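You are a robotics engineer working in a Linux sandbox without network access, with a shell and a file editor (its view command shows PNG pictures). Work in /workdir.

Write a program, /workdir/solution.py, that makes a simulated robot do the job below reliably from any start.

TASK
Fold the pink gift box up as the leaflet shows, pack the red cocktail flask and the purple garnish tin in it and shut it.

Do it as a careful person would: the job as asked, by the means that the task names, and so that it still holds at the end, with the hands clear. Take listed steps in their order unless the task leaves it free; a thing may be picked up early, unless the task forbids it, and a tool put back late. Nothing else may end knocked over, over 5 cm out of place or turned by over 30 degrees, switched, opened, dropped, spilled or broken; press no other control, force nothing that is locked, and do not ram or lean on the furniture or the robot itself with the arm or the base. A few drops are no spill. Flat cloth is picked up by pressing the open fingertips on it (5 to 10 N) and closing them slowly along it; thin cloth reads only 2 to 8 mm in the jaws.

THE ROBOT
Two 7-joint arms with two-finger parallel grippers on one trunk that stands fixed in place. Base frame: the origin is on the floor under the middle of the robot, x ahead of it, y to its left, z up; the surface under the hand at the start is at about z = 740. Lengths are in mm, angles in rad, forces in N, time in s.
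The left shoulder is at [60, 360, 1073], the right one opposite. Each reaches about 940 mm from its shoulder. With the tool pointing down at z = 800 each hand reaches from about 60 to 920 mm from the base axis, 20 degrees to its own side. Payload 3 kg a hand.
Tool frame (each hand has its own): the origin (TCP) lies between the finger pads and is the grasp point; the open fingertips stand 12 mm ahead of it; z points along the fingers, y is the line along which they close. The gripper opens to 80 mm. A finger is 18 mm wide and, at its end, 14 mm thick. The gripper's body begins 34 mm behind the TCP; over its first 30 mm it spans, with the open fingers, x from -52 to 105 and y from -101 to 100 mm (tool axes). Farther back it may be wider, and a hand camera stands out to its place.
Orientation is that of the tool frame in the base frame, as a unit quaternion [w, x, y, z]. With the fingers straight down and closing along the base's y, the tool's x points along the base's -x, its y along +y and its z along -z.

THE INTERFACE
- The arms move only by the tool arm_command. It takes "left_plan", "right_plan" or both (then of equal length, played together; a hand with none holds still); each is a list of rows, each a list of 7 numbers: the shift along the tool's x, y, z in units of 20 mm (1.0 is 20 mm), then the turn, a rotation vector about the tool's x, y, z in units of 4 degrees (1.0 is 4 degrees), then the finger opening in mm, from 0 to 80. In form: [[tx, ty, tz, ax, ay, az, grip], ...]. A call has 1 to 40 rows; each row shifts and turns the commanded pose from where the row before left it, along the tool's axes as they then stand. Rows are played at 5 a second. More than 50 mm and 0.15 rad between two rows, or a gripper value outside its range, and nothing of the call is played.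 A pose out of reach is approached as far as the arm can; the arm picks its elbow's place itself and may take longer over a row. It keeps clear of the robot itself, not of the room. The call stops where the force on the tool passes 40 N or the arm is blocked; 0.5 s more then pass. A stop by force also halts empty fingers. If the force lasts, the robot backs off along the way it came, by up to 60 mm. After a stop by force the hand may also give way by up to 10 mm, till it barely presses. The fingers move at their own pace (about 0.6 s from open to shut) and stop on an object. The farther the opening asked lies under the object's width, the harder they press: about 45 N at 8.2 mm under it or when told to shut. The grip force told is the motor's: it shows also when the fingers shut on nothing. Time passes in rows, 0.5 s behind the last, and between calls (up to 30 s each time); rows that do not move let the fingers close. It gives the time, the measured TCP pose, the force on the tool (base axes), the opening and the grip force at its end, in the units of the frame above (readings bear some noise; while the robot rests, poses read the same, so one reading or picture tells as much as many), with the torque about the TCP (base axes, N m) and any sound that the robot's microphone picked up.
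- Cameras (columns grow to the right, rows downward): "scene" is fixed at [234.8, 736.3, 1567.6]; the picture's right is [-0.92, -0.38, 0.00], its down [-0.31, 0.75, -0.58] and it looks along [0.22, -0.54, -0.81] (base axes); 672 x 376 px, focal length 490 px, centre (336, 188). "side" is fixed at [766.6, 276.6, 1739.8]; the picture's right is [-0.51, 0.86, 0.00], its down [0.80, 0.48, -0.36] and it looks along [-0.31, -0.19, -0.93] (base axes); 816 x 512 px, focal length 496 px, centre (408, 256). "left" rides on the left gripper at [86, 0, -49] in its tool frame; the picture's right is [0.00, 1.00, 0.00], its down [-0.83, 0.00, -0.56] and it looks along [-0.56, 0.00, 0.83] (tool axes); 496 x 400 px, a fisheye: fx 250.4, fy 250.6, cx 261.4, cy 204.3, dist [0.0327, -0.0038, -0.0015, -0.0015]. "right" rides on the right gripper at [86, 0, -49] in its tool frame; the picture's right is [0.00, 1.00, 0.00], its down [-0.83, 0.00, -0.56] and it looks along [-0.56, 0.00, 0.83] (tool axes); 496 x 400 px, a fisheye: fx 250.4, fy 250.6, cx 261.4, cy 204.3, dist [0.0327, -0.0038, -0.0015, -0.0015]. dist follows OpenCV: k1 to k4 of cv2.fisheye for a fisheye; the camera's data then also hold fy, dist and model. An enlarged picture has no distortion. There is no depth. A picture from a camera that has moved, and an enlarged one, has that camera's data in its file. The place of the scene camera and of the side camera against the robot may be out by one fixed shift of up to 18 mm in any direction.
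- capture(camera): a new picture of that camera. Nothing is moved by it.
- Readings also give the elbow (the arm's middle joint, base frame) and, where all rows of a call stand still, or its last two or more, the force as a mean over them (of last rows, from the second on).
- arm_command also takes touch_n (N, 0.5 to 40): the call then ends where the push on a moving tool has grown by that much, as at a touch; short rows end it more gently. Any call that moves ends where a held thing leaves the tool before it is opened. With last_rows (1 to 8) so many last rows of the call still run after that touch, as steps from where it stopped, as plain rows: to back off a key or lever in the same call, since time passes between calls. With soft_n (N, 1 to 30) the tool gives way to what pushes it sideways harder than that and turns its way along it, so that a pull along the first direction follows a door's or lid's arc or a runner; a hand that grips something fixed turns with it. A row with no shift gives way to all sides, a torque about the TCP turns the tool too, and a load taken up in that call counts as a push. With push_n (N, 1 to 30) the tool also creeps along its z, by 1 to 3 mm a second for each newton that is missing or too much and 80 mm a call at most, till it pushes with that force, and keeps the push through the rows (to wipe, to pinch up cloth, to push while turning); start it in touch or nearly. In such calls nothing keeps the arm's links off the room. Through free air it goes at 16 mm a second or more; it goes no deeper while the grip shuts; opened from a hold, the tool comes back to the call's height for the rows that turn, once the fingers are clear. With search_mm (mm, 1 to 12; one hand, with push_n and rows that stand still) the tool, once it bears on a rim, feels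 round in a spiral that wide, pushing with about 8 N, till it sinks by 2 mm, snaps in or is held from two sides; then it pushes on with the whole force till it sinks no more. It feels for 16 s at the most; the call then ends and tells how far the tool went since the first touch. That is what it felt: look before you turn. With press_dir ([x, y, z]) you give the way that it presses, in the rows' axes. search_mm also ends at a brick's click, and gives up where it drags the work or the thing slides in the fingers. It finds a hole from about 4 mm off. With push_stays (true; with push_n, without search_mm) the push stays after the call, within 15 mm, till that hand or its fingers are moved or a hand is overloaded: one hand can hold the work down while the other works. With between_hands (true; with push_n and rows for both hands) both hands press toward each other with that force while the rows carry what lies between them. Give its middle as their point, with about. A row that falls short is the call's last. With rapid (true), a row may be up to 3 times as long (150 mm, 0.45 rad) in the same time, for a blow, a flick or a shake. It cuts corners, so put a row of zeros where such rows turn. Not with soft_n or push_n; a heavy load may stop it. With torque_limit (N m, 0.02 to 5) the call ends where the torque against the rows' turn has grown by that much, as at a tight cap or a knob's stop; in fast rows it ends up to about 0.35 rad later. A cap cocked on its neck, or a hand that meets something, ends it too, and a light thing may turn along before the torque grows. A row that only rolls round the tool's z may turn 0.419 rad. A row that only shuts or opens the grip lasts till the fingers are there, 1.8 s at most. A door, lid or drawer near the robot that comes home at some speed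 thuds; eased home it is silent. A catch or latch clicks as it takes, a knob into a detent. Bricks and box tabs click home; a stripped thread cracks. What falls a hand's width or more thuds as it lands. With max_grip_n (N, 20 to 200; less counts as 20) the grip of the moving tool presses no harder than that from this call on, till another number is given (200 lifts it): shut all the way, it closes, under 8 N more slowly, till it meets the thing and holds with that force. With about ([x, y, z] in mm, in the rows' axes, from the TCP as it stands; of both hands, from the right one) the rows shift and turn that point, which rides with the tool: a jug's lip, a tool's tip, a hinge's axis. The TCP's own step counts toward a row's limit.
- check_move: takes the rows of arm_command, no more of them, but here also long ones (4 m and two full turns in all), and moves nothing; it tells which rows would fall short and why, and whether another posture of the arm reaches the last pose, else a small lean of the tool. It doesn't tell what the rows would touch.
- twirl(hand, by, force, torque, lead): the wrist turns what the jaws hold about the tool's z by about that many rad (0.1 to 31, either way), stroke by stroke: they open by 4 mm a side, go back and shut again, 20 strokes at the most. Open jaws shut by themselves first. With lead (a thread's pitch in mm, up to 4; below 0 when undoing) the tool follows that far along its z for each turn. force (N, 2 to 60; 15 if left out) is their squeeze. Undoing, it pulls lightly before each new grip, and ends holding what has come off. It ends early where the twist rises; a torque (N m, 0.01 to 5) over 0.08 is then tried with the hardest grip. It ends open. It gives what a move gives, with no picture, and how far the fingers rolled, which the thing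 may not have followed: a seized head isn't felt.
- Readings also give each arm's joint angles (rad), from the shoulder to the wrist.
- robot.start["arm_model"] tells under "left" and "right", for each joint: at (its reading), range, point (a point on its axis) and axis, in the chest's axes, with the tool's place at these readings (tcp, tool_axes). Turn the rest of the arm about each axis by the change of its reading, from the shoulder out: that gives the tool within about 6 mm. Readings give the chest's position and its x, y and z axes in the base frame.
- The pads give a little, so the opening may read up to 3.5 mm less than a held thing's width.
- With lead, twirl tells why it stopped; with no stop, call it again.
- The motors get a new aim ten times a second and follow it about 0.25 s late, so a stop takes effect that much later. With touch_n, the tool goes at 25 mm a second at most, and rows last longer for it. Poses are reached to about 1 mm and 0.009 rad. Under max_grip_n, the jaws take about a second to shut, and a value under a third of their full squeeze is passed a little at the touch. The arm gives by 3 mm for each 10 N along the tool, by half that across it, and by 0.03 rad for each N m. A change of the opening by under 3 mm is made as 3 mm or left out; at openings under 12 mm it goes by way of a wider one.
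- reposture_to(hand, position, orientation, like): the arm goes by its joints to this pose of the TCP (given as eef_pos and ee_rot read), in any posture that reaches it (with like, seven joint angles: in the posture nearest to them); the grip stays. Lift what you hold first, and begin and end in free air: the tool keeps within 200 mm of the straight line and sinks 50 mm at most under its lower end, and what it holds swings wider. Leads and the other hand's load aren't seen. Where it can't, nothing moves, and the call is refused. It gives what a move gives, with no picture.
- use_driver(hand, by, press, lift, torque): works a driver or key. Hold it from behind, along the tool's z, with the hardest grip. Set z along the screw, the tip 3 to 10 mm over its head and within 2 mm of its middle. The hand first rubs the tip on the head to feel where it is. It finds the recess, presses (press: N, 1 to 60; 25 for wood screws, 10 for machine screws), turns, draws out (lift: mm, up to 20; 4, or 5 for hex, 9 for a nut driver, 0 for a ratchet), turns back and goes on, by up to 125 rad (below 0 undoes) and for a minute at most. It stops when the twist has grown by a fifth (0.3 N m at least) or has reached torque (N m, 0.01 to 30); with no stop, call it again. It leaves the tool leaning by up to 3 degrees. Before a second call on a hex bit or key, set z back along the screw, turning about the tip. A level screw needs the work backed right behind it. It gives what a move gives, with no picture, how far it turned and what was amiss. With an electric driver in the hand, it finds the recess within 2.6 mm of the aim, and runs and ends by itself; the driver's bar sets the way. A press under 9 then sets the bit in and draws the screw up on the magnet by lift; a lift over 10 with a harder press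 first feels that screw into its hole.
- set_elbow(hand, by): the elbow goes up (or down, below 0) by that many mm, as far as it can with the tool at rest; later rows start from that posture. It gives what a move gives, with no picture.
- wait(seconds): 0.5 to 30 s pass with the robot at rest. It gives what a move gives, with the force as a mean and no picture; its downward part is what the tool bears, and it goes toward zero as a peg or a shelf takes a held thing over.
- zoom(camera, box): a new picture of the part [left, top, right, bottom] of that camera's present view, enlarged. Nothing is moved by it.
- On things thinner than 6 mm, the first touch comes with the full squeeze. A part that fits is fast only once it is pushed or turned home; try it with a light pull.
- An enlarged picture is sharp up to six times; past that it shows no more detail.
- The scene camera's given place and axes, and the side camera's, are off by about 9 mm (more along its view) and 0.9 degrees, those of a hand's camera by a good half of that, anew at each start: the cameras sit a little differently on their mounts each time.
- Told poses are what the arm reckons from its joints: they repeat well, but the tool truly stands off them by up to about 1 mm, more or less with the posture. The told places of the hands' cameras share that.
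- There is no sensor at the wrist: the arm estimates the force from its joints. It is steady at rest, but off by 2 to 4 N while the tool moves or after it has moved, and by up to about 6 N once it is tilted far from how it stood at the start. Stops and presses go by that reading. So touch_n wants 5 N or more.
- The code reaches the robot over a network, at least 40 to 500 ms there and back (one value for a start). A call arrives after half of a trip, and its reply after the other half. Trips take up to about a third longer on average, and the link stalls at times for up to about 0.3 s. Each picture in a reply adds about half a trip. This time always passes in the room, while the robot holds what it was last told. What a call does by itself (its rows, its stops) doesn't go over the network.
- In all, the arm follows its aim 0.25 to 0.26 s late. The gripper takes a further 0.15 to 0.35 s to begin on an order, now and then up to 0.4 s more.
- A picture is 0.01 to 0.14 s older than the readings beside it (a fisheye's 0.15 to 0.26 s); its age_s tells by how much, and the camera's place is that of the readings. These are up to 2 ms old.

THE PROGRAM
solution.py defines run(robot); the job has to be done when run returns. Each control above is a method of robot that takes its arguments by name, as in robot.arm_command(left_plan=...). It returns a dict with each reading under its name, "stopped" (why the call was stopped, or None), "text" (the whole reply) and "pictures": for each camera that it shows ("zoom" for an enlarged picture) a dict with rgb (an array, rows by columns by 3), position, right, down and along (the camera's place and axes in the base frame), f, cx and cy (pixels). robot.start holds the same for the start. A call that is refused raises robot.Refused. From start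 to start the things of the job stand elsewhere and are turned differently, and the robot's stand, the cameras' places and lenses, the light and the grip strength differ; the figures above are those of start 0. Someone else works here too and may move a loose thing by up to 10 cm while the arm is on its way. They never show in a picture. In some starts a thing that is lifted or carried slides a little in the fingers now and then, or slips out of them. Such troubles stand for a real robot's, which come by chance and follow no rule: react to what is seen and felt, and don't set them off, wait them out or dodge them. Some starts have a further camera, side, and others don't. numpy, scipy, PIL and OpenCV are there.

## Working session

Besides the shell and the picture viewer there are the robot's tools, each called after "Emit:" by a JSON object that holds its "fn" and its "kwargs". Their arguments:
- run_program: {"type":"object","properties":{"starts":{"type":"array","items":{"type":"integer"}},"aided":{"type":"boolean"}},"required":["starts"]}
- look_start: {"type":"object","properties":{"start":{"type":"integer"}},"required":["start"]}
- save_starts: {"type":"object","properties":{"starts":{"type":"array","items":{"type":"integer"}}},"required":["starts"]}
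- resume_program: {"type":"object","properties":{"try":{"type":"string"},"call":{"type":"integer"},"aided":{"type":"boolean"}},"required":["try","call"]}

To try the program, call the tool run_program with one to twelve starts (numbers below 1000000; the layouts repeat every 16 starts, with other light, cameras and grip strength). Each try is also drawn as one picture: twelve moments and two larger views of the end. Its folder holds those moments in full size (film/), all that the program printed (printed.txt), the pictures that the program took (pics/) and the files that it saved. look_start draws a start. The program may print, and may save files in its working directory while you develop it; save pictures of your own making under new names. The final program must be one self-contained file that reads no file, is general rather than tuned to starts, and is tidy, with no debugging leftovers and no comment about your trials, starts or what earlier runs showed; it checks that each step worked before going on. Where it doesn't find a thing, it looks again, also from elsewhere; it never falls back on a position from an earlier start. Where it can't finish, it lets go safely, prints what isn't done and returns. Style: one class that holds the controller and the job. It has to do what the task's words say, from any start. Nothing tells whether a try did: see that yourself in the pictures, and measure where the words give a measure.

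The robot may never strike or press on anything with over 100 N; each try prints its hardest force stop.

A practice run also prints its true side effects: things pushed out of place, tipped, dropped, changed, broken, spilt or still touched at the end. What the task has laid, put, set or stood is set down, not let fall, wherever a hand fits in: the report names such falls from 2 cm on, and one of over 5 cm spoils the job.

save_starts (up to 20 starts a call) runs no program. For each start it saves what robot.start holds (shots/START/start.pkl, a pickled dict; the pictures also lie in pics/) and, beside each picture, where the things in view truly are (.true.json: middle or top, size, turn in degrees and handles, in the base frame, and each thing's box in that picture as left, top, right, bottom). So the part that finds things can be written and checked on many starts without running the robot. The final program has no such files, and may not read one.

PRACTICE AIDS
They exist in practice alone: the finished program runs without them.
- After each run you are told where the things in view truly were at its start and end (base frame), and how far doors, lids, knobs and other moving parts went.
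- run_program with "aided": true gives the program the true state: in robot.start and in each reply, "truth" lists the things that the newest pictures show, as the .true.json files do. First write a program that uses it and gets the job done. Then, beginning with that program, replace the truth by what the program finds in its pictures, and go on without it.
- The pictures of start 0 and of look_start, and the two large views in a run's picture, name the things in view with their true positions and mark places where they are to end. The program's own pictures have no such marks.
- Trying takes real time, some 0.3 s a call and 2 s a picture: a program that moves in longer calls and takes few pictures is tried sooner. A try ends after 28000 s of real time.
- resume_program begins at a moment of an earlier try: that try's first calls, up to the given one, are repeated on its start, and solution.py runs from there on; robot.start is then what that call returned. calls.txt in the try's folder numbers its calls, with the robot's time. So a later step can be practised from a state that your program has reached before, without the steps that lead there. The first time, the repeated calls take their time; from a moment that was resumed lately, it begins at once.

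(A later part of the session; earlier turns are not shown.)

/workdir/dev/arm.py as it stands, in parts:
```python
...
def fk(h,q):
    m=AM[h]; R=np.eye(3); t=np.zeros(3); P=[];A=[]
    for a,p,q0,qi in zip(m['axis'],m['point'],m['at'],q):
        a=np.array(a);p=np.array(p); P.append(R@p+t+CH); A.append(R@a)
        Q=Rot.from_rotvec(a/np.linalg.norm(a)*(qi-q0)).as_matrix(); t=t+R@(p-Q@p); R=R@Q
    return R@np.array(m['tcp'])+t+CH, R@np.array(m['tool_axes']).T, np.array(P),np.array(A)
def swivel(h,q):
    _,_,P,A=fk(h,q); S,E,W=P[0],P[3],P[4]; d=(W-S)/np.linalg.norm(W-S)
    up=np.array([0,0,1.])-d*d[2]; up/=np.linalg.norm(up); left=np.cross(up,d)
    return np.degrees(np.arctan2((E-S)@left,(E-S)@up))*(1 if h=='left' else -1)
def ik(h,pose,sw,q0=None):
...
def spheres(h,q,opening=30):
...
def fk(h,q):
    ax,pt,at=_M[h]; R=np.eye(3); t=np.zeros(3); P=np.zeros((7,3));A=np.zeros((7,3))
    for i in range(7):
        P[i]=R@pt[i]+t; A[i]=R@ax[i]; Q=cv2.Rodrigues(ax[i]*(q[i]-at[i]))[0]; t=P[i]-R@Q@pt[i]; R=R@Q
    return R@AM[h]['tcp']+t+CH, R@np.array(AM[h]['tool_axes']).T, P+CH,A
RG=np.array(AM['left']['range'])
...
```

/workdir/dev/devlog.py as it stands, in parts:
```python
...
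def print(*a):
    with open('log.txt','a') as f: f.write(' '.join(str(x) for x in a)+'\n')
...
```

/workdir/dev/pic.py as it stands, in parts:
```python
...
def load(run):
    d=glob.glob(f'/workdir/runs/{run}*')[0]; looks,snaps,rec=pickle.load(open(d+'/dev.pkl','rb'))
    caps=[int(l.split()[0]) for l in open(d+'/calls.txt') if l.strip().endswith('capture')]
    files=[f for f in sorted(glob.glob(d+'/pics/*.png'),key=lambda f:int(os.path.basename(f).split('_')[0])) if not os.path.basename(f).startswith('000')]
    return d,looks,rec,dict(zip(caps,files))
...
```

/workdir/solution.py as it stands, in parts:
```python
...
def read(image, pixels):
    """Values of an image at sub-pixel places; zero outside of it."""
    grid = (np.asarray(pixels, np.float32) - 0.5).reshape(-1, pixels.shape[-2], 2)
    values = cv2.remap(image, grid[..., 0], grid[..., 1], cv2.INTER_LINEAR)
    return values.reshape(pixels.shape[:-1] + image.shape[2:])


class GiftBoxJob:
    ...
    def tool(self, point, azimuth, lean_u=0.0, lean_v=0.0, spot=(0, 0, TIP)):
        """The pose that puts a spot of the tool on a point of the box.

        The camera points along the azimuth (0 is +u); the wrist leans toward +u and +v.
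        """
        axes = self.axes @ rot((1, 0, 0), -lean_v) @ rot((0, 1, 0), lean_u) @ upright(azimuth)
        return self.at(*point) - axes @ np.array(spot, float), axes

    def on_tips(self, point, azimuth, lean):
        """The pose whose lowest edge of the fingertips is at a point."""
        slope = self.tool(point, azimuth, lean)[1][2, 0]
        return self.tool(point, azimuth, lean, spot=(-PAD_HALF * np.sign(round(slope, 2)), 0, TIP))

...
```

```bash
cd /workdir && cat dev/trace.py dev/snap.py dev/relook.py dev/refit.py dev/wingclear.py dev/brief.sh dev/multi.py dev/mall.sh; cat dev/arm.py
```

```text
# trace.py run first last : per-call poses (box frame), forces, truth
import sys,pickle,numpy as np,glob
sys.path.insert(0,'/workdir/dev')
from scipy.spatial.transform import Rotation as Rot
np.set_printoptions(precision=1,suppress=True,linewidth=220)
d=glob.glob(f'/workdir/runs/{sys.argv[1]}*')[0]; rec=pickle.load(open(d+'/dev.pkl','rb'))[2]; a,b=int(sys.argv[2]),int(sys.argv[3]); last=''
for x in rec:
    if a<=x['n']<=b:
        st=x['state']; r=x['r']; yaw=st['yaw']+(180 if np.sin(np.radians(st['yaw']))<0 else 0); B=Rot.from_euler('z',yaw,degrees=True).as_matrix().T; c=np.array([st['x'],st['y'],740])
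        o=f"#{x['n']} {r['clock']:.0f} {'/'.join(x['who'].split('/')[-2:])}"
        for h in (('left','right') if '-b' in sys.argv else x['hands']):
            q=r[h+'_ee_rot']; M=Rot.from_quat([*q[1:],q[0]]).as_matrix(); p=np.array(r[h+'_eef_pos']); F=np.array(r.get(h+'_mean force',r[h+'_ft_force']))
            o+=f" {h[0]}{B@(p+12*M[:,2]-c)} F{(B@F).round().astype(int)} g{r[h+'_gripper_width']:.1f}"
            e=B@(p-x['aim'][h][0])
            if np.linalg.norm(e)>2: o+=f' d{e}'
        if '-c' in sys.argv:
            from arm import clear
            k=clear(r['left_joint angles'],r['right_joint angles'],r['left_gripper_width'],r['right_gripper_width']); o+=f' c{k[0]:.0f} {k[1]}-{k[2]}'
        t=x['ttext']; tt=[w for w in t.split() if w not in last.split()]; last=t
        print(o,' '.join(tt),r['stopped'] or '')
# snap.py RUN [n] [UPTO] : list snaps, or build solution.py that goes on from snap n; prints the call number for resume_program
import sys,pickle,glob,base64,subprocess,re
d=glob.glob(f'/workdir/runs/{sys.argv[1]}*')[0]; looks,snaps,rec=pickle.load(open(d+'/dev.pkl','rb'))
if len(sys.argv)<3:
    for n,(st,what,_) in snaps.items(): print(n,st,what,[round(r['r']['clock'],1) for r in rec if r['n']<=n][-1:])
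    sys.exit()
n=int(sys.argv[2]); st,what,b=snaps[n]
open('/tmp/snap.py','w').write(f"SNAP={base64.b64encode(b)!r}; FROM={st}; UPTO={sys.argv[3] if len(sys.argv)>3 else 99}\n")
subprocess.run(['/workdir/src/build.sh','dev/devlog.py','/tmp/snap.py'])
t=[r['r']['clock'] for r in rec if r['n']<=n][-1]; print(d,what,'last move at',t)
L=open(d+'/calls.txt').read().splitlines()
for l in L:
    m=re.findall(r'[\d.]+',l)
    if len(m)>1 and t-0.5<float(m[1])<t+4: print(l[:100])
# relook.py RUN n... : refit the looks with these call numbers offline; overlay in /tmp/look.png.  load(run) gives (look, pictures) pairs
import sys,pickle,glob,json,os,numpy as np,cv2
from PIL import Image
np.set_printoptions(precision=1,suppress=True,linewidth=200)
G={}; exec(open('/workdir/solution.py').read().split('# ---------------------------------------------------------------- development')[0],G)
class R: start=pickle.load(open('/workdir/shots/0/start.pkl','rb'))
def load(run):
    d=glob.glob(f'/workdir/runs/{run}*')[0]; looks,snaps,rec=pickle.load(open(d+'/dev.pkl','rb'))
    P=[(f,json.load(open(f))) for f in sorted(glob.glob(d+'/pics/*.json')) if 'true' not in f and not os.path.basename(f).startswith('000')]
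    for l in looks:
        pics=[]
        for n,h in l['n']:
            last=[r for r in rec if r['n']<n]
            if not last: break
            r=last[-1]['r']; from scipy.spatial.transform import Rotation as Rot
            q=r[h+'_ee_rot']; c=np.array(r[h+'_eef_pos'])+Rot.from_quat([*q[1:],q[0]]).as_matrix()@[86,0,-49]
            C=[(np.linalg.norm(c-j['position']),f,j) for f,j in P if f.endswith(h+'.json')]
            l['reading']=r; pics.append((n,h,[x for x in C if x[0]<14]))
        l['cands']=pics
    # file numbers rise with the call numbers: take the candidate whose offset is nearest the previous one
    off=None; out=[]
    for l in looks:
        pics=[]
        for n,h,C in l['cands']:
            if not C: continue
            num=lambda x:int(os.path.basename(x[1]).split('_')[0])
            x=min(C,key=lambda x:abs(num(x)-n-(off or 0))); off=num(x)-n
            pics.append((h,{**{k:np.array(v) if isinstance(v,list) else v for k,v in x[2].items()},'file':x[1][:-4]+'png'}))
        if len(pics)==len(l['n']): out.append((l,pics))
    return out
def views(s,l,pics):
    s.cast=dict(l['cast']); s.state=dict(l['prior']); s.reading=l['reading']
    return [s.make_view(h,{**p,'rgb':np.array(Image.open(p['file']).convert('RGB'))}) for h,p in pics]
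def draw(s,v,states):
    im=cv2.resize(np.ascontiguousarray(v['rgb'][...,::-1]),None,fx=1.3,fy=1.3)
    for st,c in zip(states,((0,255,0),(255,255,0),(0,0,255))):
        if st:
            px=s.project(v,s.outline(st),st); seen=s.visible_edges(v,st)[0]
            for p in px[seen]: cv2.circle(im,tuple(np.rint(p*1.3).astype(int).tolist()),1,c,-1)
    return im
if __name__=='__main__':
    s=G['GiftBoxJob'](R); ims=[]
    for l,pics in load(sys.argv[1]):
        if str(l['n'][-1][0]) in sys.argv[2:]:
            V=views(s,l,pics); r=s.fit(V,l['prior'],l['panels']); t=l['truth']
            f=lambda st:st and ' '.join(f'{k}={st[k]:.1f}' for k in [*G['POSE'],*l['panels']] if k in st)
            print(l['n'],l['who'],os.path.basename(pics[0][1]['file']),'prior',f(l['prior']),'| was',f(l['result']),'| now',f(r),'| true',f(t))
            ims+=[draw(s,v,[l['prior'],r]) for v in V]
    cv2.imwrite('/tmp/look.png',np.hstack(ims[:3]))
# refit.py RUN... : refit all stored looks, list where the new fit is poor or differs
import sys; sys.path.insert(0,'/workdir/dev')
from relook import *
from collections import defaultdict
class J(G['GiftBoxJob']):
    def refine(s,*a,**k):
        r=super().refine(*a,**k); s.q=r[2:]; return r
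s=J(R); S=defaultdict(list)
def err(st,t,P): return np.r_[st['x']-t['x'],st['y']-t['y'],(st['yaw']-t['yaw']+180)%360-180,max([abs(st[p]-t[p]) for p in P if p in t] or [0])]
for run in sys.argv[1:]:
    for l,pics in load(run):
        t=l['truth']
        if not t or l['who']=='find_box': continue
        r=s.fit(views(s,l,pics),l['prior'],l['panels']); e=r and [err(r,t,l['panels'])]; e0=l['result'] and [err(l['result'],t,l['panels'])]
        if not r or np.abs(e[0][:2]).max()>5 or abs(e[0][2])>1.5 or s.q[1]<.76 or s.q[0]<50: print(run,l['n'],l['who'],s.q[0],round(s.q[1],2),e,'was',e0)
        if r and e0: S[l['who'],l['n'][0][1][0]].append([*s.q,*np.abs(e[0]),*np.abs(e0[0])])
for k,v in S.items():
    v=np.array(v); print(f'{str(k):26}',len(v),'min n',int(v[:,0].min()),'share %.2f'%v[:,1].min(),'max',v[:,2:6].max(0),'was',v[:,6:].max(0))
import sys,pickle,glob,numpy as np
sys.path.insert(0,'/workdir/dev')
from arm import *
def clear2(ql,qr,ol,orr):
    na,a=spheres('left',ql,ol); nb,b=spheres('right',qr,orr)
    D=np.linalg.norm(a[:,None,:3]-b[None,:,:3],axis=2)-a[:,3,None]-b[None,:,3]
    D[np.outer(np.isin(na,['hand','cam','finger']),np.isin(nb,['hand','cam','finger']))]+=200
    i,j=np.unravel_index(D.argmin(),D.shape); return D[i,j],na[i],nb[j]
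for run in sys.argv[1:]:
  for d in sorted(glob.glob(f'/workdir/runs/{run}*')):
    rec=pickle.load(open(d+'/dev.pkl','rb'))[2]; w={}
    for x in rec:
        r=x['r']; ql,qr=r['left_joint angles'],r['right_joint angles']
        if not x['state']['tipped']: continue
        k=clear2(ql,qr,r['left_gripper_width'],r['right_gripper_width'])
        key='far' if r['right_eef_pos'][0]>x['state']['x']+60 and x['state']['wing+']>60 else 'other'
        if k[0]<w.get(key,(999,))[0]: w[key]=(k[0],f"{key} #{x['n']} {x['who'].split('/')[-1]} ({x['state']['x']:.0f},{x['state']['y']:.0f}) c{k[0]:.0f} {k[1]}-{k[2]} q3 {ql[2]:.2f},{qr[2]:.2f}")
    print(d[-11:],' | '.join(w[k][1] for k in sorted(w)))
#!/usr/bin/env python3
# brief.sh RUN : steps, troubles and notes only
import sys,glob,re
for d in sorted(glob.glob(f'/workdir/runs/{sys.argv[1]}*')):
    out=[];ck=0;last=''
    for l in open(d+'/log.txt'):
        l=l.rstrip()
        if l.startswith('     check'): ck+=1; continue
        if l.startswith('edge') or 'held thing left' in l and 'NOTE' in l or (l.startswith('[') and 'FAILED' not in l): continue
        if ck: out.append(f'<{ck}ck>'); ck=0
        if l.startswith('=='): out.append(l.split()[1]+':'+''.join(w[0] for w in l.split()[2:] if w not in('the','a','in'))); continue
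        if 'click' in l: out.append('click'); continue
        l=re.sub(r'the commanded pose.*|\(the readings.*','',l).replace(' the ',' ')
        out.append('\n   !'+(l[:46] if 'FAILED' in l else l.strip()[:150])+'\n  ')
    print('---',d.split('/')[-1],re.sub(r'\n\s*\n','\n',' '.join(out)))
# multi.py [extra files] : dev build that, when resumed, picks the snapshot by the clock (keep/snap_*.pkl with 'clock')
import sys,pickle,glob,base64,subprocess
S={}
for f in glob.glob('/workdir/keep/snap_*.pkl'):
    d=pickle.load(open(f,'rb')); run=f.split('snap_')[1][:-4].split('@')[0]
    t=d.pop('clock',None) or float([l for l in open(f'/workdir/runs/{run}/calls.txt') if int(l.split()[0])==d['n']][0].split()[1])
    S[t]=base64.b64encode(pickle.dumps(d)); print(run,d['n'],t)
open('/tmp/snap.py','w').write(f'''SNAPS={S!r}; FROM=3; UPTO=3
_run=run
def run(robot):
    global SNAP
    SNAP=SNAPS[min(SNAPS,key=lambda t:abs(t-robot.start['clock']))]
    _run(robot)
''')
subprocess.run(['/workdir/src/build.sh','dev/devlog.py','/tmp/snap.py',*sys.argv[1:]])
#!/bin/bash
cd /workdir; python3 dev/mock3.py 0 1 2 3 4 5 6 7 > /tmp/m1.txt 2>&1 &  python3 dev/mock3.py 8 9 10 11 12 13 14 15 > /tmp/m2.txt 2>&1; wait; cat /tmp/m1.txt /tmp/m2.txt | grep -v 'hand-hand.*short 0\|^The box is folded\|r7$'
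# offline arm model (capsules)
import numpy as np, pickle
from scipy.spatial.transform import Rotation as Rot
from scipy.optimize import least_squares
AM=pickle.load(open('/workdir/shots/0/start.pkl','rb'))['arm_model']
CH=np.array([0,0,1073.])
def fk(h,q):
    m=AM[h]; R=np.eye(3); t=np.zeros(3); P=[];A=[]
    for a,p,q0,qi in zip(m['axis'],m['point'],m['at'],q):
        a=np.array(a);p=np.array(p); P.append(R@p+t+CH); A.append(R@a)
        Q=Rot.from_rotvec(a/np.linalg.norm(a)*(qi-q0)).as_matrix(); t=t+R@(p-Q@p); R=R@Q
    return R@np.array(m['tcp'])+t+CH, R@np.array(m['tool_axes']).T, np.array(P),np.array(A)
def swivel(h,q):
    _,_,P,A=fk(h,q); S,E,W=P[0],P[3],P[4]; d=(W-S)/np.linalg.norm(W-S)
    up=np.array([0,0,1.])-d*d[2]; up/=np.linalg.norm(up); left=np.cross(up,d)
    return np.degrees(np.arctan2((E-S)@left,(E-S)@up))*(1 if h=='left' else -1)
def ik(h,pose,sw,q0=None):
    p,R=pose; rg=np.array(AM[h]['range'])
    def f(q):
        x,M,_,_=fk(h,q); return np.r_[(x-p)/100,Rot.from_matrix(M@R.T).as_rotvec(),np.radians(swivel(h,q)-sw)*.3]
    best=None
    for q in ([q0] if q0 is not None else [])+[np.array([0,.5,0,1.8,0,.8,j]) for j in (-.8,-2.6,1)]:
        r=least_squares(f,np.clip(q,rg[:,0]+1e-3,rg[:,1]-1e-3),bounds=rg.T,xtol=1e-5,ftol=1e-6,max_nfev=60)
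        if best is None or r.cost<best.cost: best=r
        if best.cost<1e-6: break
    return best.x,np.linalg.norm(best.fun[:6])*100
def spheres(h,q,opening=30):
    x,M,P,A=fk(h,q); W=P[4]; z5=(W-P[3]); z5=A[4]*np.sign(A[4]@z5); y5=A[5]*(-1 if h=="left" else 1); tz=M[:,2]; T=x-tz*207
    S=[]
    def cap(n,a,b,r):
        for s in np.linspace(0,1,int(np.linalg.norm(b-a)/10)+2): S.append((n,*(a+(b-a)*s),r))
    cap('upper',P[1]-A[1]*50,P[1]+A[1]*50,70); cap('upper',P[1],P[1]+A[2]*np.sign(A[2]@(P[3]-P[1]))*230,62); cap('base',P[1],P[1]-np.array([0,0,330.]),72)
    cap('elbow',P[3]-A[3]*50,P[3]+A[3]*50,62); cap('fore',W-z5*380,W-z5*215,57)
    cap('strap',W-z5*215+y5*25,W-z5*130+y5*78,38); cap('strap',W-z5*130+y5*78,W+y5*85,38); cap('motor',W+y5*40,W+y5*82,48)
    cap('l6',W,T,50); cap('l6',T,T-tz*38,46); cap('l7',T,T+tz*75,45)
    cap('l7b',T+tz*82,T+tz*82+(M[:,0]-M[:,1])*0,30)
    for zz,r in ((-78,28),(-56,22)): cap('hand',x+tz*zz-M[:,1]*(101-r),x+tz*zz+M[:,1]*(101-r),r+3)
    cap('cam',x-tz*70+M[:,0]*30,x-tz*55+M[:,0]*88,19)
    for s in (1,-1): cap('finger',x+M[:,1]*s*(opening/2+7)+tz*3,x+M[:,1]*s*(opening/2+13)-tz*30,10)
    return [s[0] for s in S],np.array([s[1:] for s in S])
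def clear(ql,qr,ol=30,orr=30):
    na,a=spheres('left',ql,ol); nb,b=spheres('right',qr,orr)
    D=np.linalg.norm(a[:,None,:3]-b[None,:,:3],axis=2)-a[:,3,None]-b[None,:,3]; i,j=np.unravel_index(D.argmin(),D.shape)
    return D[i,j],na[i],nb[j]
import cv2
_M={h:(np.array(AM[h]['axis'])/np.linalg.norm(AM[h]['axis'],axis=1,keepdims=True),np.array(AM[h]['point']),np.array(AM[h]['at'])) for h in AM}
def fk(h,q):
    ax,pt,at=_M[h]; R=np.eye(3); t=np.zeros(3); P=np.zeros((7,3));A=np.zeros((7,3))
    for i in range(7):
        P[i]=R@pt[i]+t; A[i]=R@ax[i]; Q=cv2.Rodrigues(ax[i]*(q[i]-at[i]))[0]; t=P[i]-R@Q@pt[i]; R=R@Q
    return R@AM[h]['tcp']+t+CH, R@np.array(AM[h]['tool_axes']).T, P+CH,A
RG=np.array(AM['left']['range'])
def track(h,q,p,R,W=np.ones(7),it=12):
    q=np.array(q,float)
    for _ in range(it):
        x,M,P,A=fk(h,q); e=np.r_[(p-x)/1000,cv2.Rodrigues(R@M.T)[0][:,0]*.3]
        if np.linalg.norm(e)<2e-4: break
        J=np.vstack([np.cross(A,x-P).T/1000,A.T*.3])*W
        for k in range(3):
            dq=W*(J.T@np.linalg.solve(J@J.T+1e-4*np.eye(6),e)); bad=((q+dq>RG[:,1])&(q>=RG[:,1]-1e-6))|((q+dq<RG[:,0])&(q<=RG[:,0]+1e-6))
            if not (bad&(np.abs(J).sum(0)>0)).any(): break
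            J[:,bad]=0
        q=np.clip(q+dq*min(1,.15/(np.abs(dq).max()+1e-9)),RG[:,0],RG[:,1])
    return q,np.linalg.norm(e)*1000
```

```bash
cd /workdir && cat runs/069_start92/printed.txt | head -20; grep -n "" runs/069_start92/calls.txt | awk -F: '$1>=275 && $1<=312' | cut -c1-170; ls runs/069_start92; python3 dev/trace.py 070_start92 290 316 -b; python3 dev/trace.py 070_start95 330 364 -b
```

```text
raise the back wall: stopped in row 20 (right hand): the force on the tool passed its limit at 40 N (the readings are from after the stop); the commanded pose is now the measured one
fold in a wing: the box does not look as it should
fold in a wing: the box does not look as it should
fold in a wing: the box does not look as it should
fold in a wing: the box does not look as it should
Stopped: could not fold in a wing. Not done: the back wall and the lid, packing, shutting the box.
275:275 497.3 s arm_command
276:276 499.1 s arm_command
277:277 500.7 s arm_command
278:278 502.3 s arm_command
279:279 505.1 s arm_command
280:280 507.6 s arm_command
281:281 508.8 s arm_command
282:282 511.6 s arm_command
283:283 513.2 s arm_command
284:284 515.0 s reposture_to
285:285 516.6 s reposture_to
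286:286 516.9 s check_move
287:287 520.9 s arm_command
288:288 521.1 s capture
289:289 522.8 s reposture_to
290:290 523.1 s check_move
291:291 527.1 s arm_command
292:292 528.3 s reposture_to
293:293 528.6 s check_move
294:294 532.6 s arm_command
295:295 532.9 s capture
296:296 533.4 s capture
297:297 533.9 s check_move
298:298 537.8 s arm_command
299:299 538.1 s capture
300:300 538.7 s check_move
301:301 542.7 s arm_command
302:302 543.0 s capture
303:303 544.6 s arm_command
304:304 546.2 s arm_command
305:305 547.4 s arm_command
306:306 548.6 s arm_command
307:307 548.9 s capture
308:308 549.4 s check_move
309:309 552.0 s arm_command
310:310 554.2 s arm_command
311:311 558.8 s arm_command
312:312 563.7 s arm_command
calls.txt
film
film.png
pics
printed.txt
solution.py
#291 529 clamp/pinch_side l[-0.2 76.9 32.1] F[-1  0  1] g36.1 r[-200.6   21.2  139.8] F[0 1 0] g80.0 T(444,153,92) fr90 ri90 in89 s+89 fe+90 be+82 s-89 fe-90 be-82 
#292 530 pinch_side/grip l[-0.1 76.8 31.9] F[-1 -1  1] g2.7 r[-200.5   21.2  139.8] F[0 1 0] g80.0  
#293 531 clamp/swing_side l[-0.1 76.7 32.4] F[-1 -1  1] g2.7 r[-200.5   21.2  139.8] F[0 1 0] g80.0  
#294 533 clamp/swing_side l[-0.8 76.5 31.8] F[ 0  2 14] g2.7 d[ 0.3 -0.   4.3] r[-200.6   21.4  139.8] F[0 1 0] g80.0 T(445,153,92) s+90 
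#297 536 raise_back/travel l[ 0.8 75.8 31.7] F[ 0  1 13] g2.7 d[ 0.1 -0.2  4.2] r[-344.7  -20.3  170.2] F[-2  1 -1] g80.0  
#298 538 fold_back/raise_back l[ 0.7 75.7 31.7] F[-1  2 14] g2.7 d[ 0.  -0.3  4.2] r[-344.7  -21.   170.1] F[-3  1  0] g80.0  
#299 543 fold_back/raise_back l[43.3 75.2 78.1] F[-2  0 -1] g2.7 r[-344.9  -20.7  169.8] F[-4  1  0] g80.0 T(444,190,92) 
#300 548 fold_back/raise_back l[43.7 75.4 78. ] F[-2  0 -1] g2.7 r[-75.3 -21.2 128.7] F[-2  1 -1] g80.0 T(443,183,93) 
#301 555 fold_back/raise_back l[ 1.1 75.  32. ] F[ 4  1 12] g2.7 d[ 0.3 -1.   4.5] r[-90.7 -20.5  42.1] F[-5  1  1] g80.0 T(445,154,92) ri89 in90 ba90 be+90 s-89 be-90 
#302 581 raise_back/dwell l[ 0.6 74.9 31.9] F[ 3  2 11] g2.7 d[-0.2 -1.   4.4] r[-90.9 -20.6  41.7] F[-5  1  1] g80.0  
#303 588 fold_back/raise_back l[-0.4 74.9 31.9] F[ 0  2 12] g2.7 d[-1.1 -1.1  4.4] r[-345.1  -20.9  170.3] F[-2  0 -1] g80.0 T(445,152,92) ba41 be+87 fe-90 be-86 
#304 589 release/let_go l[-0.7 75.  32. ] F[-1  1  0] g2.7 r[-344.7  -20.7  170. ] F[-1  0  0] g80.0 T(445,151,92) be-85 
#305 590 let_go/grip l[-0.6 75.  32. ] F[ 0  1 -1] g35.7 r[-344.8  -20.8  170. ] F[-1  0 -1] g80.0  
#306 592 release/let_go l[ 12.2  75.  127.3] F[-2  1  0] g35.7 r[-345.   -20.6  170. ] F[-2 -1 -1] g80.0  
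#307 593 travel/straighten l[ 12.4  74.9 127.2] F[-2  1  0] g35.7 r[-344.9  -20.6  170.1] F[-2  0 -1] g80.0  
#308 594 travel/straighten l[ 12.4  74.9 127.2] F[-2  1  0] g35.7 r[-344.9  -20.6  170.1] F[-2  0 -1] g80.0  
#309 596 travel/straighten l[ 12.4  74.9 127.2] F[-2  1  0] g35.7 r[-344.9  -20.6  170.1] F[-2  0 -1] g80.0  
#310 597 travel/straighten l[ 12.4  74.9 127.2] F[-2  1  0] g35.7 r[-344.9  -20.6  170.1] F[-2  0 -1] g80.0  
#311 598 travel/straighten l[ 12.4  74.9 127.2] F[-2  1  0] g35.7 r[-344.9  -20.6  170.1] F[-2  0 -1] g80.0  
#312 600 travel/straighten l[ 12.4  74.9 127.2] F[-2  1  0] g35.7 r[-344.9  -20.6  170.1] F[-2  0 -1] g80.0  
#313 601 travel/straighten l[ 12.4  74.9 127.2] F[-2  1  0] g35.7 r[-344.9  -20.6  170.1] F[-2  0 -1] g80.0  
#315 605 look/travel l[ 12.4  74.8 127.2] F[-1  1  1] g35.7 r[-299.6   70.4  259.8] F[-1  0 -1] g80.0  
#330 565 clamp/swing_side l[-1.6 76.6 32.1] F[1 3 9] g2.8 d[-0.5  0.1  4.6] r[-200.5   21.4  139.4] F[ 1 -1  1] g79.8 T(601,157,90) fr90 ri88 in91 s+90 fe+90 be+79 s-89 fe-90 be-80 
#333 568 raise_back/travel l[-0.9 75.9 31.9] F[ 1  3 10] g2.8 d[-0.8 -0.7  4.4] r[-344.7  -20.2  169.6] F[ 0  0 -1] g79.8  
#334 570 fold_back/raise_back l[-0.9 75.8 31.9] F[ 2  3 11] g2.8 d[-0.8 -0.8  4.4] r[-343.9  -20.7  171.8] F[0 1 1] g79.8 d[ 1.1 -0.8  1.8]  
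#335 575 fold_back/raise_back l[41.9 76.3 79.3] F[0 0 1] g2.8 r[-344.6  -20.6  170.3] F[ 0  0 -1] g79.8 T(602,193,89) 
#336 579 fold_back/raise_back l[41.9 76.5 79.4] F[0 0 3] g2.8 r[-75.1 -20.7 130.9] F[-4  0 -3] g79.8 T(601,186,90) 
#337 587 fold_back/raise_back l[-0.2 74.9 31.9] F[ 2 -1  9] g2.8 d[-0.1 -1.7  4.4] r[-89.6 -20.9  43.8] F[-2  0  0] g79.8 T(603,159,90) ri80 in100 ba87 li6 be+89 s-88 be-89 
#338 613 raise_back/dwell l[-0.4 75.  31.9] F[2 0 9] g2.8 d[-0.3 -1.6  4.4] r[-89.7 -20.8  43.6] F[-2 -1  0] g79.8 s-89 
#339 619 fold_back/raise_back l[-0.7 75.1 31.5] F[1 0 9] g2.8 d[-0.6 -1.5  4. ] r[-345.   -21.1  170.7] F[ 0 -1  0] g79.8 T(602,158,90) ba40 be+86 fe-90 be-85 
#340 620 release/let_go l[-1.5 74.6 31.6] F[1 1 0] g2.8 r[-344.6  -20.9  170.9] F[ 0 -2  0] g79.8 T(603,156,90) 
#341 622 let_go/grip l[-1.5 74.6 31.6] F[1 1 0] g35.6 r[-344.6  -20.9  170.8] F[ 0 -1  0] g79.8 T(603,156,89) 
#342 623 release/let_go l[ 12.5  75.7 126. ] F[ 1  0 -2] g35.6 r[-344.6  -21.   170.8] F[-2 -1  0] g79.8 li5 
#344 627 look/travel l[ 12.3  75.5 126. ] F[ 1  1 -1] g35.6 r[-299.7   69.6  260.7] F[ 0  0 -1] g79.8  
#346 629 travel/straighten l[ 17.   76.7 125.9] F[ 1  0 -2] g35.6 r[-295.4   69.   260.6] F[ 0 -1 -1] g79.8  
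#348 633 rock/travel l[210.   20.1 140.2] F[-1  0 -1] g79.8 r[-295.4   69.   260.6] F[ 0  0 -2] g79.8 li5 
#352 638 approach/travel l[72.3 76.7 84.4] F[ 0 -1  0] g35.9 r[-295.2   68.8  260.6] F[-1  0  1] g79.8 ba40 be+86 be-85 
#354 639 clamp/pinch_side l[41.1 76.9 33.5] F[ 0 -2  0] g35.9 r[-299.8   69.3  260.7] F[ 0  0 -1] g79.8  
#355 641 pinch_side/grip l[41.2 76.9 33.5] F[ 1 -2  0] g2.8 r[-299.5   69.2  260.6] F[ 0  0 -1] g79.8 T(602,156,89) ba39 
#356 642 clamp/swing_side l[41.2 76.9 33.5] F[ 1 -2  0] g2.8 r[-299.5   69.2  260.7] F[ 0  0 -1] g79.8  
#357 643 clamp/swing_side l[41.1 76.7 33.4] F[ 1  1 11] g2.8 d[-0.8  0.2  4.3] r[-299.5   69.5  260.8] F[ 0  0 -1] g79.8  
#359 648 hold_lid/rock l[-10.2  76.8 110.9] F[ 1 -1 -1] g2.8 r[-295.    67.5  260.6] F[-1  1  0] g79.8 T(601,132,89) ba38 li4 be-84 
#360 649 release/let_go l[-10.1  76.8 110.7] F[ 1 -1 -1] g2.8 r[-295.    67.5  260.7] F[-1  1  0] g79.8 T(601,132,90) 
#361 651 let_go/grip l[-10.1  76.8 110.8] F[ 1 -1 -1] g35.6 r[-295.    67.5  260.7] F[-1  1  0] g79.8 T(601,155,89) 
#362 652 release/let_go l[-41.6  77.9 205.1] F[-1 -1  0] g35.6 r[-294.9   67.4  260.6] F[0 0 0] g79.8 li5 
#363 654 elbow_at/straighten l[-41.4  77.8 205. ] F[-1 -1  0] g35.6 r[-295.    67.5  260.7] F[-1  1 -1] g79.8  
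```

```bash
cd /workdir && cat > /tmp/scan2.py <<'E'
import sys,pickle,glob,numpy as np
sys.path.insert(0,'/workdir/dev')
from arm import *
np.set_printoptions(precision=2,suppress=True,linewidth=220)
def clear2(ql,qr,ol=0,orr=24):
    na,a=spheres('left',ql,ol); nb,b=spheres('right',qr,orr)
    D=np.linalg.norm(a[:,None,:3]-b[None,:,:3],axis=2)-a[:,3,None]-b[None,:,3]
    D[np.outer(np.isin(na,['hand','cam','finger']),np.isin(nb,['hand','cam','finger']))]+=200
    i,j=np.unravel_index(D.argmin(),D.shape); return D[i,j],na[i],nb[j]
for run in ('070_start92','070_start87','070_start91','068_start32','068_start39'):
    rec=pickle.load(open(f'/workdir/runs/{run}/dev.pkl','rb'))[2]
    print(run)
    for x in rec:
        r=x['r']; ql,qr=r['left_joint angles'],r['right_joint angles']
        if x['state']['tipped'] and r['right_eef_pos'][0]>x['state']['x']+20 and x['state']['wing+']>60 and x['state']['wing-']<100 and 'flap' not in x['who'] and (run=='070_start92' or 'prise' in x['who'] or 'dwell' in x['who']):
            k=clear2(ql,qr,r['left_gripper_width'],r['right_gripper_width'])
            print(' ',x['n'],x['who'].split('/')[-1],f"({x['state']['x']:.0f},{x['state']['y']:.0f}) c{k[0]:.0f} {k[1]}-{k[2]} sw {swivel('left',ql):.0f} {swivel('right',qr):.0f}",np.array(qr))
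print(RG.T)
E
python3 /tmp/scan2.py
```

```text
070_start92
  374 crease_wing (441,148) c94 motor-motor sw 12 5 [-0.12  0.25  0.39  2.28 -0.16  0.64  0.36]
  375 straighten (441,148) c105 motor-motor sw 12 12 [-0.46  0.32  0.72  2.27 -0.34  0.68  0.48]
  376 straighten (441,148) c109 motor-hand sw 12 19 [-0.68  0.41  0.95  2.25 -0.52  0.73  0.6 ]
  377 straighten (441,148) c109 motor-hand sw 12 22 [-0.74  0.45  1.01  2.24 -0.58  0.75  0.64]
  378 straighten (441,148) c109 motor-hand sw 12 23 [-0.77  0.46  1.03  2.24 -0.6   0.76  0.66]
  379 straighten (441,148) c109 motor-hand sw 12 23 [-0.78  0.48  1.05  2.24 -0.62  0.77  0.67]
  380 straighten (441,148) c108 motor-hand sw 12 24 [-0.8   0.49  1.07  2.24 -0.64  0.78  0.68]
  381 straighten (441,148) c108 motor-hand sw 12 25 [-0.81  0.5   1.08  2.24 -0.65  0.78  0.69]
  383 travel (441,148) c6 motor-motor sw 12 32 [-0.33  0.79  0.85  1.99 -0.87  0.8   0.97]
  384 let_go (441,148) c7 motor-motor sw 12 32 [-0.33  0.79  0.85  1.99 -0.87  0.79  0.97]
  385 grip (441,148) c6 motor-motor sw 12 32 [-0.33  0.79  0.85  1.99 -0.87  0.79  0.97]
  386 let_go (441,148) c32 motor-cam sw 12 31 [-0.43  0.65  1.    2.01 -0.73  0.9   0.9 ]
  387 rise (441,148) c17 motor-motor sw 8 31 [-0.43  0.65  1.    2.01 -0.73  0.9   0.89]
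  409 crease_wing (441,150) c89 motor-motor sw 22 -1 [ 0.35  0.23 -0.07  2.28  0.03  0.63  0.23]
  410 straighten (441,150) c99 motor-motor sw 22 4 [-0.06  0.24  0.33  2.28 -0.13  0.63  0.33]
  411 straighten (441,150) c99 motor-hand sw 22 10 [-0.38  0.29  0.65  2.28 -0.29  0.65  0.45]
  412 straighten (441,150) c99 motor-hand sw 22 18 [-0.68  0.4   0.95  2.26 -0.51  0.71  0.6 ]
  413 straighten (441,150) c99 motor-hand sw 22 21 [-0.73  0.43  1.    2.26 -0.56  0.72  0.64]
  414 straighten (441,150) c100 motor-hand sw 22 22 [-0.77  0.46  1.04  2.25 -0.6   0.74  0.67]
  415 straighten (441,150) c98 motor-hand sw 22 23 [-0.79  0.47  1.06  2.25 -0.63  0.75  0.68]
  416 straighten (441,150) c99 motor-hand sw 22 24 [-0.8   0.48  1.07  2.25 -0.65  0.76  0.69]
  418 travel (441,150) c16 motor-motor sw 22 33 [-0.27  0.89  0.77  1.96 -0.98  0.73  1.03]
  419 prise (441,150) c19 motor-motor sw 22 33 [-0.27  0.9   0.76  1.95 -0.99  0.72  1.03]
  420 prise (441,150) c20 motor-motor sw 22 33 [-0.27  0.88  0.75  1.98 -0.99  0.7   1.06]
  421 prise (441,150) c18 motor-motor sw 22 31 [-0.31  0.8   0.79  2.06 -0.93  0.69  1.09]
  422 fold (441,150) c46 motor-l6 sw 22 27 [-0.46  0.69  0.79  2.31 -1.02  0.55  1.13]
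  423 dwell (441,150) c46 motor-l6 sw 22 27 [-0.46  0.69  0.79  2.31 -1.02  0.55  1.13]
  424 fold (441,150) c46 motor-hand sw 22 28 [-0.56  0.61  0.97  2.22 -0.8   0.72  0.95]
  425 crease_wing (441,150) c102 motor-hand sw 22 26 [-0.84  0.52  1.11  2.24 -0.69  0.78  0.72]
  426 straighten (441,150) c102 motor-hand sw 22 14 [-0.54  0.33  0.8   2.27 -0.38  0.67  0.51]
  427 straighten (441,150) c101 motor-hand sw 22 7 [-0.21  0.26  0.47  2.29 -0.18  0.64  0.37]
  428 straighten (441,150) c97 motor-motor sw 22 3 [ 0.04  0.23  0.22  2.29 -0.07  0.63  0.29]
  429 rise (441,150) c75 motor-motor sw 20 3 [ 0.04  0.23  0.23  2.29 -0.07  0.63  0.3 ]
070_start87
  408 straighten (605,159) c115 motor-motor sw 16 10 [-0.03  0.66  0.3   1.61 -0.24  0.91  0.33]
  409 straighten (605,159) c123 motor-motor sw 16 20 [-0.23  0.72  0.55  1.6  -0.44  0.95  0.44]
  410 straighten (605,159) c130 motor-motor sw 16 31 [-0.4   0.81  0.78  1.59 -0.65  1.02  0.55]
  411 straighten (605,159) c134 motor-motor sw 16 37 [-0.47  0.87  0.89  1.58 -0.76  1.06  0.6 ]
  412 straighten (605,159) c138 motor-motor sw 16 42 [-0.53  0.93  0.98  1.57 -0.85  1.11  0.64]
  413 straighten (605,159) c142 motor-motor sw 16 47 [-0.57  1.    1.06  1.57 -0.94  1.16  0.68]
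  414 straighten (605,159) c152 motor-motor sw 16 67 [-0.67  1.25  1.33  1.54 -1.24  1.36  0.76]
  416 travel (605,159) c30 motor-motor sw 16 68 [-0.26  1.48  1.17  1.19 -1.33  1.25  0.8 ]
  417 prise (605,159) c30 motor-motor sw 16 68 [-0.25  1.48  1.16  1.18 -1.33  1.24  0.79]
  418 prise (605,159) c27 motor-motor sw 16 67 [-0.28  1.46  1.15  1.24 -1.34  1.23  0.83]
  419 prise (605,159) c21 motor-motor sw 16 63 [-0.33  1.36  1.13  1.36 -1.25  1.19  0.9 ]
  421 dwell (605,159) c61 cam-l7 sw 16 61 [-0.58  1.28  1.13  1.72 -1.32  1.1   0.98]
070_start91
  435 straighten (505,159) c100 motor-motor sw 18 9 [-0.15  0.39  0.42  2.07 -0.24  0.72  0.41]
  436 straighten (505,159) c110 motor-motor sw 18 17 [-0.41  0.47  0.69  2.06 -0.43  0.76  0.55]
  437 straighten (505,159) c119 motor-motor sw 18 23 [-0.56  0.54  0.86  2.05 -0.57  0.8   0.63]
  438 straighten (505,159) c125 motor-hand sw 18 33 [-0.73  0.68  1.06  2.03 -0.78  0.9   0.76]
  439 straighten (505,159) c125 motor-hand sw 18 36 [-0.76  0.71  1.09  2.03 -0.82  0.92  0.78]
  440 straighten (505,159) c125 motor-hand sw 18 37 [-0.78  0.73  1.11  2.03 -0.84  0.94  0.79]
  441 straighten (505,159) c124 motor-hand sw 18 38 [-0.79  0.75  1.13  2.03 -0.86  0.95  0.8 ]
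  443 travel (505,159) c15 motor-motor sw 18 42 [-0.29  1.06  0.85  1.72 -1.04  0.89  0.98]
  444 prise (505,159) c19 motor-motor sw 18 42 [-0.29  1.07  0.84  1.72 -1.04  0.87  0.98]
  445 prise (505,159) c19 motor-motor sw 18 42 [-0.3   1.06  0.85  1.75 -1.07  0.87  1.02]
  446 prise (505,159) c14 motor-motor sw 18 41 [-0.36  0.99  0.9   1.84 -1.04  0.86  1.07]
  448 dwell (505,159) c59 motor-l6 sw 18 37 [-0.53  0.87  0.89  2.12 -1.1   0.72  1.11]
068_start32
  405 straighten (441,146) c103 motor-motor sw 12 12 [-0.45  0.31  0.71  2.27 -0.34  0.66  0.47]
  406 straighten (441,146) c109 motor-hand sw 12 19 [-0.69  0.41  0.95  2.25 -0.54  0.71  0.6 ]
  407 straighten (441,146) c109 motor-hand sw 12 21 [-0.74  0.44  1.    2.25 -0.59  0.73  0.64]
  408 straighten (441,146) c108 motor-hand sw 12 23 [-0.78  0.47  1.04  2.25 -0.63  0.74  0.67]
  409 straighten (441,146) c109 motor-hand sw 12 24 [-0.8   0.48  1.06  2.25 -0.65  0.75  0.68]
  410 straighten (441,146) c108 motor-hand sw 12 25 [-0.81  0.49  1.07  2.24 -0.67  0.76  0.69]
  411 straighten (441,146) c109 motor-hand sw 12 25 [-0.81  0.49  1.07  2.24 -0.66  0.76  0.69]
  413 travel (441,146) c16 motor-motor sw 12 38 [-0.34  0.94  0.83  1.94 -1.05  0.78  1.05]
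  414 prise (441,146) c19 motor-motor sw 12 38 [-0.33  0.95  0.82  1.93 -1.06  0.77  1.04]
  415 prise (441,146) c19 motor-motor sw 12 37 [-0.33  0.93  0.81  1.96 -1.07  0.75  1.08]
  416 prise (441,146) c16 motor-motor sw 12 36 [-0.39  0.85  0.87  2.05 -1.03  0.73  1.12]
  418 dwell (441,146) c47 motor-l6 sw 12 31 [-0.53  0.73  0.85  2.3  -1.11  0.6   1.16]
068_start39
  406 straighten (594,162) c113 motor-motor sw 16 12 [-0.05  0.67  0.34  1.6  -0.27  0.93  0.33]
  407 straighten (594,162) c121 motor-motor sw 16 23 [-0.27  0.75  0.62  1.59 -0.5   0.98  0.45]
  408 straighten (594,162) c127 motor-motor sw 16 32 [-0.4   0.83  0.81  1.58 -0.68  1.04  0.54]
  409 straighten (594,162) c133 motor-motor sw 16 39 [-0.48  0.91  0.93  1.57 -0.8   1.1   0.59]
  410 straighten (594,162) c136 motor-motor sw 16 45 [-0.53  0.97  1.03  1.56 -0.89  1.15  0.64]
  411 straighten (594,162) c147 motor-motor sw 16 68 [-0.66  1.25  1.34  1.53 -1.24  1.38  0.74]
  412 straighten (594,162) c149 motor-motor sw 16 81 [-0.68  1.43  1.5   1.53 -1.42  1.52  0.77]
  414 travel (594,162) c27 motor-motor sw 16 70 [-0.26  1.49  1.19  1.21 -1.36  1.25  0.79]
  415 prise (594,162) c27 motor-motor sw 16 69 [-0.25  1.49  1.18  1.19 -1.35  1.26  0.79]
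  416 prise (594,162) c24 motor-motor sw 16 68 [-0.28  1.47  1.17  1.25 -1.36  1.24  0.83]
  417 prise (594,162) c18 motor-motor sw 16 64 [-0.33  1.36  1.14  1.38 -1.27  1.2   0.9 ]
  419 dwell (594,162) c61 cam-l7 sw 16 62 [-0.58  1.29  1.14  1.72 -1.33  1.12  0.98]
[[-2.86 -1.73 -2.86  0.1  -2.86 -0.58 -3.65]
 [ 2.86  1.73  2.86  3.04  2.86  3.12  2.08]]
```

```bash
cd /workdir && cat > /tmp/scan3.py <<'E'
import sys,pickle,glob,numpy as np
sys.path.insert(0,'/workdir/dev')
from arm import *
np.set_printoptions(precision=2,suppress=True,linewidth=220)
G={}; exec(open('/workdir/solution.py').read().split('# ---------------------------------------------------------------- development')[0],G)
class R: start=pickle.load(open('/workdir/shots/0/start.pkl','rb'))
s=G['GiftBoxJob'](R)
def clear2(ql,qr,ol=0,orr=24):
    na,a=spheres('left',ql,ol); nb,b=spheres('right',qr,orr)
    D=np.linalg.norm(a[:,None,:3]-b[None,:,:3],axis=2)-a[:,3,None]-b[None,:,3]
    D[np.outer(np.isin(na,['hand','cam','finger']),np.isin(nb,['hand','cam','finger']))]+=200
    i,j=np.unravel_index(D.argmin(),D.shape); return D[i,j],na[i],nb[j]
for x,y in ((441,148),(505,159),(551,175),(601,159)):
    s.state.update(x=x,y=y,yaw=91)
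    L=s.on_tips((-195,45,0),180,35)
    Rs=[s.tool((-235,v,z),90) for v,z in ((-131,2),(-108,25),(-85,35))]
    print('station',x,y)
    QL={}; q=None
    for sl in (-20,0,15,30,45,60): q,e=ik('left',L,sl,q); QL[sl]=q
    qs=[None]*3
    for sr in (0,20,35,50,65,80):
        out=[]
        for k in range(3): qs[k],e=ik('right',Rs[k],sr,qs[k])
        for sl in QL:
            c=min(clear2(QL[sl],q) for q in qs); out.append(f'{c[0]:4.0f} {c[1][:3]}-{c[2][:3]}')
        print(f'  sr {sr:3d} ',' | '.join(out),qs[0], f'elbow z {fk("right",qs[0])[2][3][2]:.0f}')
    print('  left q',{k:v.round(2).tolist() for k,v in QL.items() if k in (15,45,60)})
E
python3 /tmp/scan3.py
```

```text
station 441 148
  sr   0   -61 mot-mot |  -64 mot-mot |  -62 mot-mot |  -46 mot-mot |  -38 l6-mot |  -63 mot-mot [ 0.49  0.66  0.    2.04 -0.    0.44  0.47] elbow z 1273
  sr  20    -5 mot-mot |   -8 mot-mot |   -7 mot-mot |    2 mot-l6 |   12 mot-l7 |   -6 mot-mot [-0.05  0.76  0.51  2.   -0.69  0.56  0.92] elbow z 1253
  sr  35    16 mot-mot |   14 mot-mot |   14 mot-mot |    2 mot-l6 |   12 mot-l7 |   15 mot-mot [-0.31  0.91  0.79  1.97 -1.01  0.72  1.1 ] elbow z 1220
  sr  50    28 mot-mot |   25 mot-mot |   17 mot-l6 |    2 mot-l6 |   12 mot-l7 |   26 mot-mot [-0.48  1.1   1.    1.94 -1.25  0.91  1.19] elbow z 1177
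  sr  65    33 mot-mot |   30 mot-mot |   17 mot-l6 |    2 mot-l6 |   12 mot-l7 |   31 mot-mot [-0.59  1.31  1.16  1.93 -1.45  1.1   1.24] elbow z 1125
  sr  80    34 mot-mot |   31 mot-mot |   17 mot-l6 |    2 mot-l6 |   12 mot-l7 |   32 mot-mot [-0.67  1.52  1.3   1.93 -1.62  1.3   1.24] elbow z 1067
  left q {15: [0.45, 0.63, 0.44, 2.18, 1.91, 0.18, 0.46], 45: [0.01, 0.92, 0.87, 2.0, 2.29, -0.16, -0.22], 60: [-0.21, 1.18, 1.14, 2.24, 1.18, -0.47, 0.73]}
station 505 159
  sr   0   -60 mot-mot |  -66 mot-mot |  -67 mot-mot |  -62 mot-mot |   43 l7-mot |   43 l7-mot [ 0.46  0.78  0.    1.79 -0.    0.57  0.44] elbow z 1239
  sr  20   -19 mot-mot |  -21 mot-mot |  -22 mot-mot |  -20 mot-mot |   57 cam-mot |   57 cam-mot [ 0.02  0.86  0.46  1.76 -0.58  0.66  0.79] elbow z 1222
  sr  35     2 mot-mot |   -0 mot-mot |   -0 mot-mot |    1 mot-mot |   60 cam-mot |   60 cam-mot [-0.21  1.    0.73  1.72 -0.91  0.8   0.96] elbow z 1193
  sr  50    14 mot-mot |   12 mot-mot |   12 mot-mot |   13 mot-mot |   61 l7-cam |   61 l7-cam [-0.37  1.16  0.96  1.7  -1.16  0.96  1.06] elbow z 1155
  sr  65    20 mot-mot |   18 mot-mot |   17 mot-mot |   19 mot-mot |   61 l7-cam |   61 l7-cam [-0.47  1.35  1.15  1.69 -1.38  1.13  1.1 ] elbow z 1109
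  sr  80    22 mot-mot |   20 mot-mot |   19 mot-mot |   21 mot-mot |   61 l7-cam |   61 l7-cam [-0.54  1.55  1.31  1.68 -1.58  1.31  1.12] elbow z 1059
  left q {15: [0.38, 0.67, 0.42, 2.11, 1.57, 0.21, 0.72], 45: [-0.34, 1.11, 0.81, 2.12, -1.47, 0.1, -3.16], 60: [-0.5, 1.3, 0.96, 2.11, -1.63, 0.31, -3.15]}
station 551 175
  sr   0   -59 mot-mot |  -61 mot-mot |  -57 mot-mot |  -28 mot-mot |   42 l7-mot |   42 l7-mot [ 0.45  0.9   0.    1.55 -0.    0.69  0.43] elbow z 1204
  sr  20   -27 mot-mot |  -28 mot-mot |  -26 mot-mot |   -5 mot-mot |   57 cam-mot |   57 cam-mot [ 0.1   0.97  0.42  1.53 -0.51  0.76  0.71] elbow z 1191
  sr  35    -8 mot-mot |   -9 mot-mot |   -7 mot-mot |   12 mot-mot |   58 cam-mot |   58 cam-mot [-0.11  1.08  0.69  1.5  -0.83  0.87  0.86] elbow z 1166
  sr  50     4 mot-mot |    3 mot-mot |    5 mot-mot |   24 mot-mot |   60 cam-mot |   60 cam-mot [-0.25  1.23  0.93  1.48 -1.1   1.01  0.95] elbow z 1133
  sr  65    11 mot-mot |   10 mot-mot |   12 mot-mot |   30 mot-mot |   61 l7-cam |   61 l7-cam [-0.35  1.39  1.13  1.46 -1.33  1.17  1.  ] elbow z 1094
  sr  80    13 mot-mot |   12 mot-mot |   14 mot-mot |   33 mot-mot |   61 l7-cam |   61 l7-cam [-0.41  1.57  1.32  1.46 -1.54  1.32  1.02] elbow z 1053
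  left q {15: [0.31, 0.7, 0.4, 2.06, 1.35, 0.25, 0.87], 45: [-0.37, 1.11, 0.81, 2.09, -1.11, 0.11, -3.54], 60: [-0.53, 1.31, 0.97, 2.05, -1.43, 0.32, -3.39]}
station 601 159
  sr   0   -50 mot-mot |  -47 mot-mot |  -35 mot-mot |   12 mot-mot |   39 l6-mot |   39 l6-mot [ 0.4   1.02  0.    1.32 -0.    0.8   0.38] elbow z 1168
  sr  20   -32 mot-mot |  -30 mot-mot |  -20 mot-mot |   24 mot-mot |   55 l7-mot |   55 l7-mot [ 0.11  1.07  0.39  1.3  -0.46  0.86  0.61] elbow z 1157
  sr  35   -16 mot-mot |  -14 mot-mot |   -6 mot-mot |   36 mot-mot |   58 cam-mot |   57 cam-mot [-0.06  1.17  0.66  1.28 -0.77  0.95  0.73] elbow z 1136
  sr  50    -5 mot-mot |   -3 mot-mot |    5 mot-mot |   45 mot-mot |   58 cam-mot |   57 cam-mot [-0.19  1.3   0.9   1.25 -1.04  1.07  0.82] elbow z 1110
  sr  65     2 mot-mot |    3 mot-mot |   11 mot-mot |   51 mot-mot |   58 cam-mot |   58 cam-mot [-0.27  1.44  1.12  1.24 -1.28  1.2   0.86] elbow z 1079
  sr  80     4 mot-mot |    6 mot-mot |   14 mot-mot |   54 mot-mot |   59 cam-mot |   58 cam-mot [-0.33  1.6   1.33  1.23 -1.51  1.34  0.88] elbow z 1046
  left q {15: [0.31, 0.78, 0.37, 1.92, 1.1, 0.29, 1.08], 45: [-0.34, 1.19, 0.86, 1.94, -1.01, 0.21, -3.65], 60: [-0.45, 1.34, 0.98, 1.91, -1.22, 0.36, -3.58]}
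```

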